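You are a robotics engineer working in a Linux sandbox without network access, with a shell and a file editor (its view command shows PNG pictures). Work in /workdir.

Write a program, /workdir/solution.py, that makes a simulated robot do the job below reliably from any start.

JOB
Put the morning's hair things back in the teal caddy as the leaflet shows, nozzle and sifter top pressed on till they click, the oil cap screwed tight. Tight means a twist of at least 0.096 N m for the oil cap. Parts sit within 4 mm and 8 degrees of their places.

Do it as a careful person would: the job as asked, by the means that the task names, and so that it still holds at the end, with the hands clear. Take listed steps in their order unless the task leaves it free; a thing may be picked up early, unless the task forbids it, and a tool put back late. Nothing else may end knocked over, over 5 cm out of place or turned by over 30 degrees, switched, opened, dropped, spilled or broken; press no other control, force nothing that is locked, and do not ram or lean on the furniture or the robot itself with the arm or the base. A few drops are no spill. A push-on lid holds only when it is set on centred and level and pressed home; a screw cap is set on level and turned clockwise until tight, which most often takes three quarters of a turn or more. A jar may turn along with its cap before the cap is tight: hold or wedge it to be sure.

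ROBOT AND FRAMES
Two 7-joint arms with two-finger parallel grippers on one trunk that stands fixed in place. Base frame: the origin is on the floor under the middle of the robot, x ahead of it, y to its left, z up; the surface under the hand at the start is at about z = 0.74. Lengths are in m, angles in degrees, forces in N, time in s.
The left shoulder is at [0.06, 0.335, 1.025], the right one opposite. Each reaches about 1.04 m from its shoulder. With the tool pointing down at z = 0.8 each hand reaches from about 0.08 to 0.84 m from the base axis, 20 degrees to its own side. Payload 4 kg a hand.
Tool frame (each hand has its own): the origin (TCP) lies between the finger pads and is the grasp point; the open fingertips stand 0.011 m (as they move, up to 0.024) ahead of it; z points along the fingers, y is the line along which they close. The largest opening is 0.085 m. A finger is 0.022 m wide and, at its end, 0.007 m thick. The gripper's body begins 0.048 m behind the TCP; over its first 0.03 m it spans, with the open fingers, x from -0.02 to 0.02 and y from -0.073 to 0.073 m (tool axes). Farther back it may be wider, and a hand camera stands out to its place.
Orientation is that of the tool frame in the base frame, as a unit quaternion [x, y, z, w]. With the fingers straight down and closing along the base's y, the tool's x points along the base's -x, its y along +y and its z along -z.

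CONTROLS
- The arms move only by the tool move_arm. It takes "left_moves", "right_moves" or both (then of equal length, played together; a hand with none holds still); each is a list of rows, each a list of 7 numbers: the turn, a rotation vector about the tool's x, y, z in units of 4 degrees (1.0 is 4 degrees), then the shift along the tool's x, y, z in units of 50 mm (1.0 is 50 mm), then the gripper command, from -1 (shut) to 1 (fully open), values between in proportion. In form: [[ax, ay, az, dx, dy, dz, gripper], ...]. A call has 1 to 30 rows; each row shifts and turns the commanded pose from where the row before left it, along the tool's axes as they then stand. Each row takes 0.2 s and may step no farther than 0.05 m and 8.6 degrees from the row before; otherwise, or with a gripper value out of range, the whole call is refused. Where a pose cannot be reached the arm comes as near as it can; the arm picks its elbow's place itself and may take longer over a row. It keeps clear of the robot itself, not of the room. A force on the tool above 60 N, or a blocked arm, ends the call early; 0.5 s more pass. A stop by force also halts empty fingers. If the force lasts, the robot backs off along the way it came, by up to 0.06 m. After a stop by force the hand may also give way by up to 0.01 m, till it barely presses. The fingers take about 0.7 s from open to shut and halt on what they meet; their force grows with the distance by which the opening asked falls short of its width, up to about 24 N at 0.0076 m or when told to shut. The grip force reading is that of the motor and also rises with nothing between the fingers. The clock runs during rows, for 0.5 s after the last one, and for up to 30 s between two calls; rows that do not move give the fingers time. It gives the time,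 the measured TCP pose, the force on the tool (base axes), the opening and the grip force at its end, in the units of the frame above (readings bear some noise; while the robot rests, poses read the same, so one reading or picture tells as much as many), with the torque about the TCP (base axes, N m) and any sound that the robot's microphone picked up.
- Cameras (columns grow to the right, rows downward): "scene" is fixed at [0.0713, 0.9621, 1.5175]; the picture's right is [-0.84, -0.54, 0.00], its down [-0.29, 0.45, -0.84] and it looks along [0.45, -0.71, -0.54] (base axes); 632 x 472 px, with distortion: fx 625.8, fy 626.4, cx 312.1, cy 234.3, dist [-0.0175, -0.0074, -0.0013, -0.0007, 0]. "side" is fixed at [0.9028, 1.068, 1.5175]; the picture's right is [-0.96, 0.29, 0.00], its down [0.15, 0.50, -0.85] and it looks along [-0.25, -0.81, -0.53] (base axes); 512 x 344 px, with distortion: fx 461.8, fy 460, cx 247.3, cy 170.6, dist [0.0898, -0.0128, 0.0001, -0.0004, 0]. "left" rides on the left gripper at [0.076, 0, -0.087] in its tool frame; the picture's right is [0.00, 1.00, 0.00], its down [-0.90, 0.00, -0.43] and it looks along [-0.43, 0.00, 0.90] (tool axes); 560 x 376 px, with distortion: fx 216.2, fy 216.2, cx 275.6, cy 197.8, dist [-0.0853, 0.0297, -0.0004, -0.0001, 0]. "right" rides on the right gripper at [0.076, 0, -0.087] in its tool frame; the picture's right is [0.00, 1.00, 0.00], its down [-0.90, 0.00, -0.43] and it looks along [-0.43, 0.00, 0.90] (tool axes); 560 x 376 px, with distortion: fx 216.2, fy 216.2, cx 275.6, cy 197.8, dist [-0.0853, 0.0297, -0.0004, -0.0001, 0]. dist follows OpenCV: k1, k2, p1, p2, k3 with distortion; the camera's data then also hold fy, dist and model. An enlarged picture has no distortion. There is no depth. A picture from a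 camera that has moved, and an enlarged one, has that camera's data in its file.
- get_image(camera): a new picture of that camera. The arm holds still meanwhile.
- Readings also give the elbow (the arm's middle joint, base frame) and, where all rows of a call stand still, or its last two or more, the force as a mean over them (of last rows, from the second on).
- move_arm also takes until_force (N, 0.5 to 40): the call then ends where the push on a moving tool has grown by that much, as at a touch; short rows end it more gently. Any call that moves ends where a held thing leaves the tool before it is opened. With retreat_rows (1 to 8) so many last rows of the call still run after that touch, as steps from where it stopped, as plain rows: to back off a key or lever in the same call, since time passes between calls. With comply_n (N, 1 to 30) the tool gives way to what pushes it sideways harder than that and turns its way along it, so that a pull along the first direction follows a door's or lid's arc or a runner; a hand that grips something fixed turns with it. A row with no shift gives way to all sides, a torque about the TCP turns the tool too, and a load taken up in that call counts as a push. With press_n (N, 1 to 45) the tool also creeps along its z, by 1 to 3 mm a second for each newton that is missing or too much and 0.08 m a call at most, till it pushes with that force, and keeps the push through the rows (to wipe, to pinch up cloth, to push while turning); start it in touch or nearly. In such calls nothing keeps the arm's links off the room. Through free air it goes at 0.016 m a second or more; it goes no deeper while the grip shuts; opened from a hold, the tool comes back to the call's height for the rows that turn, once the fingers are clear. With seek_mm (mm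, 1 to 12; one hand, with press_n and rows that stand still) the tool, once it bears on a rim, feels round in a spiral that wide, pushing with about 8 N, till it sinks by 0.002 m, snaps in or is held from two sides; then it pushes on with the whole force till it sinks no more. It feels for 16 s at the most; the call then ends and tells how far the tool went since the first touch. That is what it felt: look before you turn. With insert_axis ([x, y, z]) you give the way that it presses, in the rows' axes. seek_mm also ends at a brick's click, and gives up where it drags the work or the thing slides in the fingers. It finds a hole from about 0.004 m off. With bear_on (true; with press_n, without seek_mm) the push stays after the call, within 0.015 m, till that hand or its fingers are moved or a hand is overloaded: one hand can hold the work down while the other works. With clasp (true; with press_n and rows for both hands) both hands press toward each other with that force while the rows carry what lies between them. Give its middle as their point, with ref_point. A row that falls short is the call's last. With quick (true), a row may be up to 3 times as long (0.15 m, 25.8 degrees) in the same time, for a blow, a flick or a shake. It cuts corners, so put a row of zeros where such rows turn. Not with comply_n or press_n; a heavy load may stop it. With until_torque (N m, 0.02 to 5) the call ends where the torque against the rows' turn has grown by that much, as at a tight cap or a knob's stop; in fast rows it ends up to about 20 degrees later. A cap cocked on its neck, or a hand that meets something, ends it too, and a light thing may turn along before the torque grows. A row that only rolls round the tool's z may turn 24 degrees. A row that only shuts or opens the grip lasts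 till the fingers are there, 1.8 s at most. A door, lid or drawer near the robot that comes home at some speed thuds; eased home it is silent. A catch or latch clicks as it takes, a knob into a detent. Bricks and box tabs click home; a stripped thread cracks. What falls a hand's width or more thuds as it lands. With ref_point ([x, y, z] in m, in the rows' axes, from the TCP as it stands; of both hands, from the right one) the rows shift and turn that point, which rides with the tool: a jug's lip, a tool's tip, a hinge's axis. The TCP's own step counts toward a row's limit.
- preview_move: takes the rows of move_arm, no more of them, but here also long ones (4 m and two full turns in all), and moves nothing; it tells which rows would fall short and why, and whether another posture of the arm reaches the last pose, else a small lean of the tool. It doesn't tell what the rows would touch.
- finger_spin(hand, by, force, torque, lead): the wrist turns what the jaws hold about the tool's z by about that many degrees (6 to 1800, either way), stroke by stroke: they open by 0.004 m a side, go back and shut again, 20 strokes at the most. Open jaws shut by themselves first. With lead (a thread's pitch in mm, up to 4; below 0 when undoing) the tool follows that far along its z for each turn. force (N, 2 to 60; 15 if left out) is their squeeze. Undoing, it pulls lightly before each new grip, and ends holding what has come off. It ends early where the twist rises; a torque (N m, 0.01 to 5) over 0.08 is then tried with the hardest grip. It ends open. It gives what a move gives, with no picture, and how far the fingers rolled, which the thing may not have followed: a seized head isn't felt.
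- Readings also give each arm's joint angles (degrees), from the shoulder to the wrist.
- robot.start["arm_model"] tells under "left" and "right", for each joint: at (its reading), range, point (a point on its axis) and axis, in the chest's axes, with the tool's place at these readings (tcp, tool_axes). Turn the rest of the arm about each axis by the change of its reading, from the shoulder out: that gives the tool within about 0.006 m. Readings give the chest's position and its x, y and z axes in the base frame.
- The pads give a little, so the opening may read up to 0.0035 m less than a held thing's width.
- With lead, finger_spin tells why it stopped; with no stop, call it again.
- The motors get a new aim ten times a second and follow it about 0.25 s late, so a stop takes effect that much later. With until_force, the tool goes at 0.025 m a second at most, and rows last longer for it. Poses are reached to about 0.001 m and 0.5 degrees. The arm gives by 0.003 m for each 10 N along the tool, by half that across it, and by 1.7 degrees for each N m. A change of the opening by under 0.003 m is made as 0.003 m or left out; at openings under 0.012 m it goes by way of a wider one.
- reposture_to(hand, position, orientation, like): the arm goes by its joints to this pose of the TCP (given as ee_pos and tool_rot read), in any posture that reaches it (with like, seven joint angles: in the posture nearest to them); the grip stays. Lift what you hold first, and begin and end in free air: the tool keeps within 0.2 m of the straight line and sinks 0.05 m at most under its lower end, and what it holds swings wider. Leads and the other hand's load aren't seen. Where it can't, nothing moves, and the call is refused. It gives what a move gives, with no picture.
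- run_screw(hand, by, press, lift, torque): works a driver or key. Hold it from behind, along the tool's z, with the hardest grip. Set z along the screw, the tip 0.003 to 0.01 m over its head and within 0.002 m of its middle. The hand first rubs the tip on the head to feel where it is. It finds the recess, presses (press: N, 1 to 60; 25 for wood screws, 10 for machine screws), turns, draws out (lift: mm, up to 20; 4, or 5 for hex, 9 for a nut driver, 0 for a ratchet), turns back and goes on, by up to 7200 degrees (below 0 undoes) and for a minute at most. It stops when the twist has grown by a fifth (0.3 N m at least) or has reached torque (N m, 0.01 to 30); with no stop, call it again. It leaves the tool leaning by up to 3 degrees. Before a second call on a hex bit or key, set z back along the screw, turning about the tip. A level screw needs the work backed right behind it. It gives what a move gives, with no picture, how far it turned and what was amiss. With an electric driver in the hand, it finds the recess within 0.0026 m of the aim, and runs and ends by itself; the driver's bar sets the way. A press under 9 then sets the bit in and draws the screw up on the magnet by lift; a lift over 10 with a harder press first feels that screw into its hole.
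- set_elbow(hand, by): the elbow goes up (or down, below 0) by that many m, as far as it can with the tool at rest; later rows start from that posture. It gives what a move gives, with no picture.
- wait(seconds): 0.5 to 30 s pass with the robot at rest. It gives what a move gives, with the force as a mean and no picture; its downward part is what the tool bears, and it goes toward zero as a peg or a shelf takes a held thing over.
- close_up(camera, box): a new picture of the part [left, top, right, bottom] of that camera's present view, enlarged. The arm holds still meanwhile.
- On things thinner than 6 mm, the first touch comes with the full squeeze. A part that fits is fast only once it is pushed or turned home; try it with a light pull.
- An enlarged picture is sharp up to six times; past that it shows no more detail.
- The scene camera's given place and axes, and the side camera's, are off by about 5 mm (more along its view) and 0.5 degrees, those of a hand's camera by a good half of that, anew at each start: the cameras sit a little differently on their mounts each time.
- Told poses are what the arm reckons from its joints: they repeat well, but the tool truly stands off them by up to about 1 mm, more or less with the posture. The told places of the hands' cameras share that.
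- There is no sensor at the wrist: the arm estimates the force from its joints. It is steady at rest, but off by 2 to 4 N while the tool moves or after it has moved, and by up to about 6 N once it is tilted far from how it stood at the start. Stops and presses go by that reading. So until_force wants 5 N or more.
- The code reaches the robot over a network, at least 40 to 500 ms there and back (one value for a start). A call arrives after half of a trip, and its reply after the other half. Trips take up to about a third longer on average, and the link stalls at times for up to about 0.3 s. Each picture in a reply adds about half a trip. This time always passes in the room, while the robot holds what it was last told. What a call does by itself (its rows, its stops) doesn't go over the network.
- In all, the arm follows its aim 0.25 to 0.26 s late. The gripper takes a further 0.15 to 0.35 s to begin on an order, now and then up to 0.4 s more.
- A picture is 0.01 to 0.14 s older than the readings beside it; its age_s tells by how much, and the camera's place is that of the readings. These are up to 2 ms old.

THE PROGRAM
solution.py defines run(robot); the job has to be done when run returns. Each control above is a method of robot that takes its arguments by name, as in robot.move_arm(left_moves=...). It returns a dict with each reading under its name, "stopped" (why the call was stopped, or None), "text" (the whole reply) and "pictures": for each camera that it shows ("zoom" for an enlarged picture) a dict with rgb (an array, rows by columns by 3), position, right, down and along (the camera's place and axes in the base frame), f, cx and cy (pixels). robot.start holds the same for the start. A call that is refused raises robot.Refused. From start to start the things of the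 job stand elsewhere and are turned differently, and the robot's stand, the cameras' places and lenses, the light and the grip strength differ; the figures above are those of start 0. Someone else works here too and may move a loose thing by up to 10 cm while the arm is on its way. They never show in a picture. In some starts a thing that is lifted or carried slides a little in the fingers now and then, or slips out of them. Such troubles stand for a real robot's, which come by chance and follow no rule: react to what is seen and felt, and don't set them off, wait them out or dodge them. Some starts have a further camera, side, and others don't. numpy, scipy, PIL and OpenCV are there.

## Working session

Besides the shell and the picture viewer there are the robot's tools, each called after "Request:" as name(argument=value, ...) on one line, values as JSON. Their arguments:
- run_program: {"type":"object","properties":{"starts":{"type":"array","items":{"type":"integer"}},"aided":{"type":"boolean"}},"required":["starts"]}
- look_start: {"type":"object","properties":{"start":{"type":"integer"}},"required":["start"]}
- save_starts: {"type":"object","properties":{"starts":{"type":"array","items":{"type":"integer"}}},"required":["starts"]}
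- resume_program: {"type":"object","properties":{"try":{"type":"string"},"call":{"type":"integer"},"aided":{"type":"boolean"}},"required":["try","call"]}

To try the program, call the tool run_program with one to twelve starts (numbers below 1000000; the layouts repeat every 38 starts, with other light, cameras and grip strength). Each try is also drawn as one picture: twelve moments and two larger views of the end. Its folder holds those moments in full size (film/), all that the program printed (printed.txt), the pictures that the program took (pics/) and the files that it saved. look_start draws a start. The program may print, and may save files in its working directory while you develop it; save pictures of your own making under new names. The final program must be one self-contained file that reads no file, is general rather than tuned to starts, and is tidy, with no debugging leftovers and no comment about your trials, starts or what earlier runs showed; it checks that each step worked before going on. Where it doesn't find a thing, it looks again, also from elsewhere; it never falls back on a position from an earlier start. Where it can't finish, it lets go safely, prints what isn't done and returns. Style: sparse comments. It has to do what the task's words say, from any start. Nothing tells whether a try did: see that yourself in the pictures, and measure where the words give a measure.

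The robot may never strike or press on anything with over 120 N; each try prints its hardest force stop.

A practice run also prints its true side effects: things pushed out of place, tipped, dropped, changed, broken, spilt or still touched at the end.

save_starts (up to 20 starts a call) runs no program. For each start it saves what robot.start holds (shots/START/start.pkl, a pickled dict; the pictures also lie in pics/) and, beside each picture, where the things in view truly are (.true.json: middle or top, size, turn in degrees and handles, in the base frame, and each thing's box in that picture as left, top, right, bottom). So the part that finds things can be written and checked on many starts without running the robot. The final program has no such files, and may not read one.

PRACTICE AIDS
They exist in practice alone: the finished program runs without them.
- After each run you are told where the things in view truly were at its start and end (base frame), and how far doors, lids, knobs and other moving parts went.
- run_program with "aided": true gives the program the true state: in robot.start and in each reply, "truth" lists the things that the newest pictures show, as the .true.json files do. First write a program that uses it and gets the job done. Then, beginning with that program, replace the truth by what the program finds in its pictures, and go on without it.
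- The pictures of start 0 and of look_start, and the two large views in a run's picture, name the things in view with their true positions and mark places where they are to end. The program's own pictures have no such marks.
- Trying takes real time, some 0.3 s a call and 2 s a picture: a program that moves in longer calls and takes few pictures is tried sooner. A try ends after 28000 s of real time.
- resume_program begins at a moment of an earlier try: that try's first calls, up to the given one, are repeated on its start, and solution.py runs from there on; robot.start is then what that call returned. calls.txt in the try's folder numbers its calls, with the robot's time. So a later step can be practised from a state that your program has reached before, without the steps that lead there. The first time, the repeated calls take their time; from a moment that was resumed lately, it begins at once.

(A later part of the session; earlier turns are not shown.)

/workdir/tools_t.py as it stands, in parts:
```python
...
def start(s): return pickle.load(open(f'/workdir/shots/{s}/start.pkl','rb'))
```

Request:
run_program(starts=[2051,2052,2053,2054,2055,2056,2057,2058,2059,2060,2061,2062])

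```text
start 2051: the program ran to its end; ended at 496 s after 383 calls; force stops 0; side effects: none; picture: runs/057_start2051/film.png
truly, at the start (base frame, m): hair care caddy middle [0.525, 0.073, 0.774], turned 6.0 degrees; coconut oil bottle middle [0.666, 0.228, 0.794], turned -161.0 degrees; powder shaker middle [0.577, -0.055, 0.798], turned -17.0 degrees; hair band jar middle [0.436, -0.108, 0.769], turned -152.0 degrees; small hairbrush middle [0.595, -0.155, 0.752], turned -110.0 degrees; wide-tooth comb middle [0.462, 0.389, 0.759], turned -120.0 degrees; dripper nozzle middle [0.413, 0.219, 0.754], turned -141.0 degrees; oil cap middle [0.7, 0.125, 0.762], turned -137.0 degrees; sifter top middle [0.71, 0.044, 0.75], turned 37.0 degrees; wooden rest middle [0.45, 0.369, 0.748], turned -120.0 degrees; medium heated roller middle [0.538, 0.56, 0.771], turned 90.0 degrees
truly, at the end (base frame, m): hair care caddy middle [0.525, 0.073, 0.774], turned 6.0 degrees; coconut oil bottle middle [0.447, 0.035, 0.808], turned -176.0 degrees; powder shaker middle [0.611, 0.051, 0.812], turned 4.0 degrees; hair band jar middle [0.529, 0.039, 0.783], turned -132.0 degrees; small hairbrush middle [0.477, 0.105, 0.839], turned 6.0 degrees; wide-tooth comb middle [0.577, 0.121, 0.841], turned 5.0 degrees; dripper nozzle middle [0.447, 0.035, 0.869], turned -171.0 degrees; oil cap middle [0.447, 0.035, 0.867], turned -148.0 degrees; sifter top middle [0.611, 0.051, 0.869], turned 40.0 degrees; wooden rest middle [0.45, 0.369, 0.748], turned -120.0 degrees
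Everything is back in the caddy.

start 2052: the program ran to its end; ended at 597 s after 399 calls; force stops 0; side effects: none; picture: runs/057_start2052/film.png
truly, at the start (base frame, m): hair care caddy middle [0.627, 0.087, 0.774], turned 102.0 degrees; coconut oil bottle middle [0.769, 0.115, 0.794], turned 74.0 degrees; powder shaker middle [0.601, -0.155, 0.798], turned 78.0 degrees; hair band jar middle [0.74, -0.357, 0.769], turned 13.0 degrees; small hairbrush middle [0.7, -0.231, 0.752], turned -85.0 degrees; wide-tooth comb middle [0.691, 0.377, 0.759], turned -81.0 degrees; dripper nozzle middle [0.623, 0.269, 0.754], turned 124.0 degrees; oil cap middle [0.427, 0.232, 0.762], turned 159.0 degrees; sifter top middle [0.522, -0.185, 0.75], turned 13.0 degrees; wooden rest middle [0.694, 0.355, 0.748], turned -81.0 degrees; medium heated roller middle [0.638, 0.51, 0.771], turned 90.0 degrees
truly, at the end (base frame, m): hair care caddy middle [0.627, 0.087, 0.774], turned 102.0 degrees; coconut oil bottle middle [0.673, 0.013, 0.808], turned 100.0 degrees; powder shaker middle [0.638, 0.173, 0.812], turned 102.0 degrees; hair band jar middle [0.659, 0.094, 0.783], turned 40.0 degrees; small hairbrush middle [0.599, 0.035, 0.839], turned 103.0 degrees; wide-tooth comb middle [0.573, 0.133, 0.841], turned 102.0 degrees; oil cap middle [0.673, 0.013, 0.867], turned -130.0 degrees; sifter top middle [0.638, 0.173, 0.869], turned 56.0 degrees
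Trouble: the oil cap is not where it was thought to be.
Everything is back in the caddy.

start 2053: the program ran to its end; ended at 678 s after 446 calls; force stops 0; side effects: none; picture: runs/057_start2053/film.png
truly, at the start (base frame, m): hair care caddy middle [0.371, 0.223, 0.774], turned -165.0 degrees; coconut oil bottle middle [0.614, 0.058, 0.794], turned 90.0 degrees; powder shaker middle [0.67, -0.026, 0.798], turned -132.0 degrees; hair band jar middle [0.693, 0.171, 0.769], turned -42.0 degrees; small hairbrush middle [0.615, -0.122, 0.752], turned -100.0 degrees; wide-tooth comb middle [0.526, 0.461, 0.759], turned -78.0 degrees; dripper nozzle middle [0.537, 0.263, 0.754], turned 113.0 degrees; oil cap middle [0.464, 0.052, 0.762], turned 141.0 degrees; sifter top middle [0.664, -0.247, 0.75], turned 91.0 degrees; wooden rest middle [0.531, 0.438, 0.748], turned -78.0 degrees; medium heated roller middle [0.538, 0.61, 0.771], turned 90.0 degrees; heater lead middle [0.631, 0.575, 0.743]; caddy leaflet middle [0.871, 0.156, 0.873], turned -90.0 degrees; large heated roller middle [0.608, 0.61, 0.771], turned 90.0 degrees
truly, at the end (base frame, m): hair care caddy middle [0.371, 0.223, 0.774], turned -165.0 degrees; coconut oil bottle middle [0.443, 0.273, 0.808], turned -168.0 degrees; powder shaker middle [0.284, 0.232, 0.812], turned -166.0 degrees; hair band jar middle [0.362, 0.256, 0.783], turned 153.0 degrees; small hairbrush middle [0.423, 0.198, 0.839], turned -165.0 degrees; wide-tooth comb middle [0.327, 0.169, 0.841], turned -165.0 degrees; dripper nozzle middle [0.443, 0.273, 0.869], turned 94.0 degrees; oil cap middle [0.443, 0.273, 0.867], turned -177.0 degrees; sifter top middle [0.284, 0.232, 0.869], turned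 161.0 degrees
Trouble: the oil bottle slipped out of the fingers.
Everything is back in the caddy.

start 2054: the program ran to its end; ended at 63 s after 40 calls; force stops 0; side effects: none; picture: runs/057_start2054/film.png
truly, at the start (base frame, m): hair care caddy middle [0.623, 0.164, 0.774], turned -10.0 degrees; coconut oil bottle middle [0.646, 0.316, 0.794], turned -37.0 degrees; powder shaker middle [0.675, -0.06, 0.798], turned -133.0 degrees; hair band jar middle [0.706, 0.025, 0.769], turned 176.0 degrees; small hairbrush middle [0.461, -0.139, 0.752], turned -73.0 degrees; wide-tooth comb middle [0.624, 0.458, 0.759], turned -100.0 degrees; dripper nozzle middle [0.487, 0.419, 0.748], turned 64.0 degrees; oil cap middle [0.416, 0.293, 0.762], turned 142.0 degrees; sifter top middle [0.391, 0.158, 0.75], turned -76.0 degrees; wooden rest middle [0.62, 0.436, 0.748], turned -100.0 degrees; medium heated roller middle [0.538, 0.61, 0.771], turned 90.0 degrees; caddy leaflet middle [0.877, 0.12, 0.873], turned -90.0 degrees
truly, at the end (base frame, m): hair care caddy middle [0.623, 0.164, 0.774], turned -10.0 degrees; coconut oil bottle middle [0.646, 0.316, 0.794], turned -37.0 degrees; powder shaker middle [0.675, -0.06, 0.798], turned -133.0 degrees; hair band jar middle [0.706, 0.025, 0.769], turned 176.0 degrees; small hairbrush middle [0.461, -0.139, 0.752], turned -73.0 degrees; wide-tooth comb middle [0.624, 0.458, 0.759], turned -100.0 degrees; dripper nozzle middle [0.487, 0.419, 0.748], turned 64.0 degrees; oil cap middle [0.416, 0.293, 0.762], turned 142.0 degrees; sifter top middle [0.391, 0.158, 0.75], turned -76.0 degrees
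Giving up: the left hand did not get where it was sent.
Not done: oil bottle, nozzle, oil cap, powder shaker, sifter top, hair band jar, hairbrush, comb.

start 2055: the program ran to its end; ended at 656 s after 469 calls; force stops 0; side effects: none; picture: runs/057_start2055/film.png
truly, at the start (base frame, m): hair care caddy middle [0.561, 0.076, 0.774], turned 103.0 degrees; coconut oil bottle middle [0.707, 0.08, 0.794], turned -159.0 degrees; powder shaker middle [0.349, 0.049, 0.798], turned -37.0 degrees; hair band jar middle [0.641, -0.122, 0.769], turned -29.0 degrees; small hairbrush middle [0.619, -0.235, 0.752], turned -81.0 degrees; wide-tooth comb middle [0.66, 0.414, 0.759], turned -110.0 degrees; dripper nozzle middle [0.468, 0.261, 0.754], turned 97.0 degrees; oil cap middle [0.59, 0.254, 0.762], turned 36.0 degrees; sifter top middle [0.436, -0.177, 0.75], turned 42.0 degrees; wooden rest middle [0.652, 0.393, 0.748], turned -110.0 degrees; medium heated roller middle [0.538, 0.56, 0.771], turned 90.0 degrees; large heated roller middle [0.608, 0.56, 0.771], turned 90.0 degrees; heater lead middle [0.631, 0.525, 0.743]; caddy leaflet middle [0.854, 0.084, 0.873], turned -88.0 degrees
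truly, at the end (base frame, m): hair care caddy middle [0.561, 0.076, 0.774], turned 103.0 degrees; coconut oil bottle middle [0.608, 0.002, 0.808], turned 100.0 degrees; powder shaker middle [0.572, 0.162, 0.812], turned 103.0 degrees; hair band jar middle [0.594, 0.083, 0.783], turned -36.0 degrees; small hairbrush middle [0.534, 0.024, 0.839], turned 103.0 degrees; wide-tooth comb middle [0.508, 0.12, 0.841], turned 102.0 degrees; oil cap middle [0.608, 0.002, 0.867], turned 16.0 degrees; sifter top middle [0.572, 0.162, 0.869], turned 68.0 degrees
Trouble: the hair band jar is not where it was thought to be.
Trouble: the hairbrush slipped out of the fingers.
Trouble: neither hand can get at the hairbrush.
Trouble: the hairbrush could not be gripped where it was.
Trouble: the hairbrush is not where it was thought to be.
Trouble: the hairbrush could not be gripped where it was.
Everything is back in the caddy.

start 2056: the program ran to its end; ended at 489 s after 381 calls; force stops 0; side effects: none; picture: runs/057_start2056/film.png
truly, at the start (base frame, m): hair care caddy middle [0.673, 0.02, 0.774], turned -90.0 degrees; coconut oil bottle middle [0.531, 0.024, 0.794], turned -150.0 degrees; powder shaker middle [0.778, 0.025, 0.798], turned -93.0 degrees; hair band jar middle [0.697, -0.318, 0.769], turned 72.0 degrees; small hairbrush middle [0.664, -0.205, 0.752], turned -71.0 degrees; wide-tooth comb middle [0.632, 0.308, 0.759], turned -113.0 degrees; dripper nozzle middle [0.649, 0.243, 0.76], turned -165.0 degrees; oil cap middle [0.784, 0.118, 0.762], turned 32.0 degrees; sifter top middle [0.535, -0.07, 0.75], turned -79.0 degrees; wooden rest middle [0.623, 0.288, 0.748], turned -113.0 degrees
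truly, at the end (base frame, m): hair care caddy middle [0.673, 0.02, 0.774], turned -90.0 degrees; coconut oil bottle middle [0.643, 0.102, 0.808], turned -92.0 degrees; powder shaker middle [0.644, -0.062, 0.812], turned -91.0 degrees; hair band jar middle [0.639, 0.02, 0.783], turned -153.0 degrees; small hairbrush middle [0.711, 0.064, 0.839], turned -89.0 degrees; wide-tooth comb middle [0.715, -0.036, 0.841], turned -90.0 degrees; dripper nozzle middle [0.643, 0.102, 0.869], turned 141.0 degrees; oil cap middle [0.643, 0.102, 0.867], turned 29.0 degrees; sifter top middle [0.644, -0.062, 0.869], turned -64.0 degrees
Everything is back in the caddy.

start 2057: the program ran to its end; ended at 665 s after 405 calls; force stops 0; side effects: none; picture: runs/057_start2057/film.png
truly, at the start (base frame, m): hair care caddy middle [0.732, -0.052, 0.774], turned -3.0 degrees; coconut oil bottle middle [0.754, 0.102, 0.794], turned 176.0 degrees; powder shaker middle [0.537, -0.049, 0.798], turned 71.0 degrees; hair band jar middle [0.461, -0.103, 0.769], turned -162.0 degrees; small hairbrush middle [0.755, -0.276, 0.752], turned -123.0 degrees; wide-tooth comb middle [0.734, 0.379, 0.759], turned -99.0 degrees; dripper nozzle middle [0.573, 0.246, 0.754], turned -80.0 degrees; oil cap middle [0.736, 0.174, 0.762], turned -52.0 degrees; sifter top middle [0.59, -0.209, 0.75], turned -35.0 degrees
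truly, at the end (base frame, m): hair care caddy middle [0.732, -0.052, 0.774], turned -3.0 degrees; coconut oil bottle middle [0.648, -0.078, 0.808], turned 175.0 degrees; powder shaker middle [0.812, -0.087, 0.812], turned -1.0 degrees; hair band jar middle [0.731, -0.085, 0.783], turned 135.0 degrees; small hairbrush middle [0.688, -0.013, 0.839], turned -2.0 degrees; wide-tooth comb middle [0.788, -0.014, 0.841], turned -3.0 degrees; dripper nozzle middle [0.648, -0.078, 0.869], turned -146.0 degrees; oil cap middle [0.648, -0.078, 0.867], turned -86.0 degrees; sifter top middle [0.812, -0.087, 0.869], turned -80.0 degrees
Everything is back in the caddy.

start 2058: the program ran to its end; ended at 542 s after 389 calls; force stops 0; side effects: none; picture: runs/057_start2058/film.png
truly, at the start (base frame, m): hair care caddy middle [0.661, 0.04, 0.774], turned -10.0 degrees; coconut oil bottle middle [0.697, 0.339, 0.794], turned 126.0 degrees; powder shaker middle [0.497, -0.164, 0.798], turned -34.0 degrees; hair band jar middle [0.471, 0.129, 0.769], turned 79.0 degrees; small hairbrush middle [0.645, -0.16, 0.752], turned -98.0 degrees; wide-tooth comb middle [0.548, 0.395, 0.759], turned -83.0 degrees; dripper nozzle middle [0.622, 0.276, 0.754], turned -48.0 degrees; oil cap middle [0.597, 0.206, 0.762], turned 53.0 degrees; sifter top middle [0.69, -0.249, 0.75], turned -96.0 degrees; wooden rest middle [0.551, 0.373, 0.748], turned -83.0 degrees
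truly, at the end (base frame, m): hair care caddy middle [0.661, 0.04, 0.774], turned -10.0 degrees; coconut oil bottle middle [0.575, 0.025, 0.808], turned 168.0 degrees; powder shaker middle [0.737, -0.005, 0.812], turned -7.0 degrees; hair band jar middle [0.656, 0.005, 0.783], turned 9.0 degrees; small hairbrush middle [0.624, 0.084, 0.839], turned -9.0 degrees; wide-tooth comb middle [0.722, 0.071, 0.841], turned -11.0 degrees; dripper nozzle middle [0.575, 0.025, 0.869], turned -93.0 degrees; oil cap middle [0.575, 0.025, 0.867], turned 26.0 degrees; sifter top middle [0.737, -0.005, 0.869], turned 5.0 degrees
Everything is back in the caddy.

start 2059: the program ran to its end; ended at 640 s after 435 calls; force stops 0; side effects: none; picture: runs/057_start2059/film.png
truly, at the start (base frame, m): hair care caddy middle [0.611, -0.098, 0.774], turned -97.0 degrees; coconut oil bottle middle [0.59, 0.102, 0.794], turned 179.0 degrees; powder shaker middle [0.469, -0.28, 0.798], turned -7.0 degrees; hair band jar middle [0.498, 0.09, 0.769], turned -27.0 degrees; small hairbrush middle [0.644, -0.284, 0.752], turned -91.0 degrees; wide-tooth comb middle [0.525, 0.272, 0.759], turned -97.0 degrees; dripper nozzle middle [0.74, 0.181, 0.754], turned -132.0 degrees; oil cap middle [0.489, -0.143, 0.762], turned -101.0 degrees; sifter top middle [0.747, -0.078, 0.75], turned 88.0 degrees; wooden rest middle [0.522, 0.249, 0.748], turned -97.0 degrees; medium heated roller middle [0.588, 0.41, 0.771], turned 90.0 degrees
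truly, at the end (base frame, m): hair care caddy middle [0.611, -0.098, 0.774], turned -97.0 degrees; coconut oil bottle middle [0.592, -0.012, 0.808], turned 81.0 degrees; powder shaker middle [0.57, -0.175, 0.812], turned -97.0 degrees; hair band jar middle [0.579, -0.093, 0.783], turned -49.0 degrees; small hairbrush middle [0.655, -0.057, 0.839], turned -97.0 degrees; wide-tooth comb middle [0.645, -0.159, 0.841], turned -98.0 degrees; oil cap middle [0.592, -0.012, 0.867], turned -47.0 degrees; sifter top middle [0.57, -0.175, 0.869], turned 66.0 degrees
Trouble: the comb slipped out of the fingers.
Everything is back in the caddy.

start 2060: the program ran to its end; ended at 554 s after 391 calls; force stops 0; side effects: none; picture: runs/057_start2060/film.png
truly, at the start (base frame, m): hair care caddy middle [0.671, -0.028, 0.774], turned -90.0 degrees; coconut oil bottle middle [0.719, 0.204, 0.794], turned -134.0 degrees; powder shaker middle [0.711, -0.19, 0.798], turned -180.0 degrees; hair band jar middle [0.481, 0.084, 0.769], turned 178.0 degrees; small hairbrush middle [0.623, -0.295, 0.752], turned -99.0 degrees; wide-tooth comb middle [0.579, 0.255, 0.759], turned -114.0 degrees; dripper nozzle middle [0.589, 0.398, 0.754], turned -89.0 degrees; oil cap middle [0.539, 0.003, 0.762], turned -88.0 degrees; sifter top middle [0.51, -0.059, 0.75], turned 144.0 degrees; wooden rest middle [0.569, 0.235, 0.748], turned -114.0 degrees
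truly, at the end (base frame, m): hair care caddy middle [0.671, -0.028, 0.774], turned -90.0 degrees; coconut oil bottle middle [0.64, 0.053, 0.808], turned -92.0 degrees; powder shaker middle [0.641, -0.111, 0.812], turned -89.0 degrees; hair band jar middle [0.637, -0.029, 0.783], turned -168.0 degrees; small hairbrush middle [0.709, 0.017, 0.839], turned -95.0 degrees; wide-tooth comb middle [0.713, -0.083, 0.841], turned -91.0 degrees; dripper nozzle middle [0.64, 0.053, 0.869], turned -135.0 degrees; oil cap middle [0.64, 0.053, 0.867], turned -103.0 degrees; sifter top middle [0.641, -0.111, 0.869], turned 131.0 degrees
Everything is back in the caddy.

start 2061: the program ran to its end; ended at 583 s after 419 calls; force stops 0; side effects: none; picture: runs/057_start2061/film.png
truly, at the start (base frame, m): hair care caddy middle [0.659, 0.014, 0.774], turned -21.0 degrees; coconut oil bottle middle [0.5, 0.267, 0.794], turned -82.0 degrees; powder shaker middle [0.588, -0.403, 0.798], turned 58.0 degrees; hair band jar middle [0.4, -0.119, 0.769], turned -135.0 degrees; small hairbrush middle [0.627, -0.255, 0.752], turned -113.0 degrees; wide-tooth comb middle [0.63, 0.343, 0.759], turned -91.0 degrees; dripper nozzle middle [0.768, 0.247, 0.754], turned 169.0 degrees; oil cap middle [0.486, 0.089, 0.762], turned -21.0 degrees; sifter top middle [0.632, -0.14, 0.75], turned -92.0 degrees; wooden rest middle [0.629, 0.32, 0.748], turned -91.0 degrees; medium heated roller middle [0.588, 0.46, 0.771], turned 90.0 degrees; large heated roller middle [0.658, 0.46, 0.771], turned 90.0 degrees; heater lead middle [0.681, 0.425, 0.743]; small heated roller middle [0.728, 0.46, 0.771], turned 90.0 degrees
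truly, at the end (base frame, m): hair care caddy middle [0.659, 0.015, 0.774], turned -21.0 degrees; coconut oil bottle middle [0.572, 0.017, 0.808], turned 156.0 degrees; powder shaker middle [0.724, -0.043, 0.812], turned -22.0 degrees; hair band jar middle [0.647, -0.017, 0.783], turned -157.0 degrees; small hairbrush middle [0.631, 0.066, 0.839], turned -20.0 degrees; wide-tooth comb middle [0.727, 0.034, 0.841], turned -21.0 degrees; dripper nozzle middle [0.572, 0.017, 0.87], turned 128.0 degrees; oil cap middle [0.572, 0.017, 0.867], turned -30.0 degrees; sifter top middle [0.724, -0.043, 0.869], turned -9.0 degrees
Everything is back in the caddy.

start 2062: the program ran to its end; ended at 644 s after 432 calls; force stops 0; side effects: none; picture: runs/057_start2062/film.png
truly, at the start (base frame, m): hair care caddy middle [0.598, 0.023, 0.774], turned -29.0 degrees; coconut oil bottle middle [0.386, 0.073, 0.794], turned 10.0 degrees; powder shaker middle [0.683, -0.137, 0.798], turned 98.0 degrees; hair band jar middle [0.386, -0.047, 0.769], turned 69.0 degrees; small hairbrush middle [0.521, -0.259, 0.752], turned -112.0 degrees; wide-tooth comb middle [0.53, 0.364, 0.759], turned -95.0 degrees; dripper nozzle middle [0.528, 0.246, 0.754], turned 157.0 degrees; oil cap middle [0.641, 0.236, 0.762], turned -7.0 degrees; sifter top middle [0.505, -0.151, 0.75], turned 150.0 degrees; wooden rest middle [0.527, 0.341, 0.748], turned -95.0 degrees
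truly, at the end (base frame, m): hair care caddy middle [0.599, 0.023, 0.774], turned -30.0 degrees; coconut oil bottle middle [0.513, 0.038, 0.808], turned -32.0 degrees; powder shaker middle [0.655, -0.043, 0.812], turned -30.0 degrees; hair band jar middle [0.583, -0.006, 0.783], turned -140.0 degrees; small hairbrush middle [0.579, 0.078, 0.839], turned -30.0 degrees; wide-tooth comb middle [0.668, 0.032, 0.841], turned -30.0 degrees; dripper nozzle middle [0.513, 0.038, 0.87], turned 125.0 degrees; oil cap middle [0.513, 0.038, 0.867], turned -39.0 degrees; sifter top middle [0.655, -0.043, 0.869], turned 157.0 degrees
Everything is back in the caddy.
```

```bash
cd /workdir; awk '{printf "%s:%s:%s ", $1,$2,substr($4,1,3)}' runs/057_start2054/calls.txt; cat > dev/solution_say.py <<'EOF'
def run(robot):
    print(' | '.join(l for l in robot.start['text'].split('\n') if not l.startswith(('chest', 'right_'))))
EOF
cp dev/solution_say.py solution.py
```

```text
1:3.0:set 2:5.3:mov 3:6.8:set 4:7.9:mov 5:9.6:mov 6:9.9:get 7:10.4:clo 8:14.4:mov 9:14.8:get 10:15.3:clo 11:19.1:mov 12:19.5:get 13:20.0:clo 14:25.7:mov 15:26.0:get 16:26.5:clo 17:30.5:mov 18:32.3:mov 19:35.0:set 20:37.2:mov 21:37.5:get 22:38.0:clo 23:39.5:set 24:41.6:mov 25:43.0:set 26:44.1:set 27:45.1:mov 28:46.2:set 29:47.4:set 30:48.5:mov 31:49.8:set 32:50.8:mov 33:51.9:mov 34:53.0:mov 35:54.1:mov 36:55.1:mov 37:56.3:set 38:58.2:mov 39:60.9:set 40:62.7:mov 
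```

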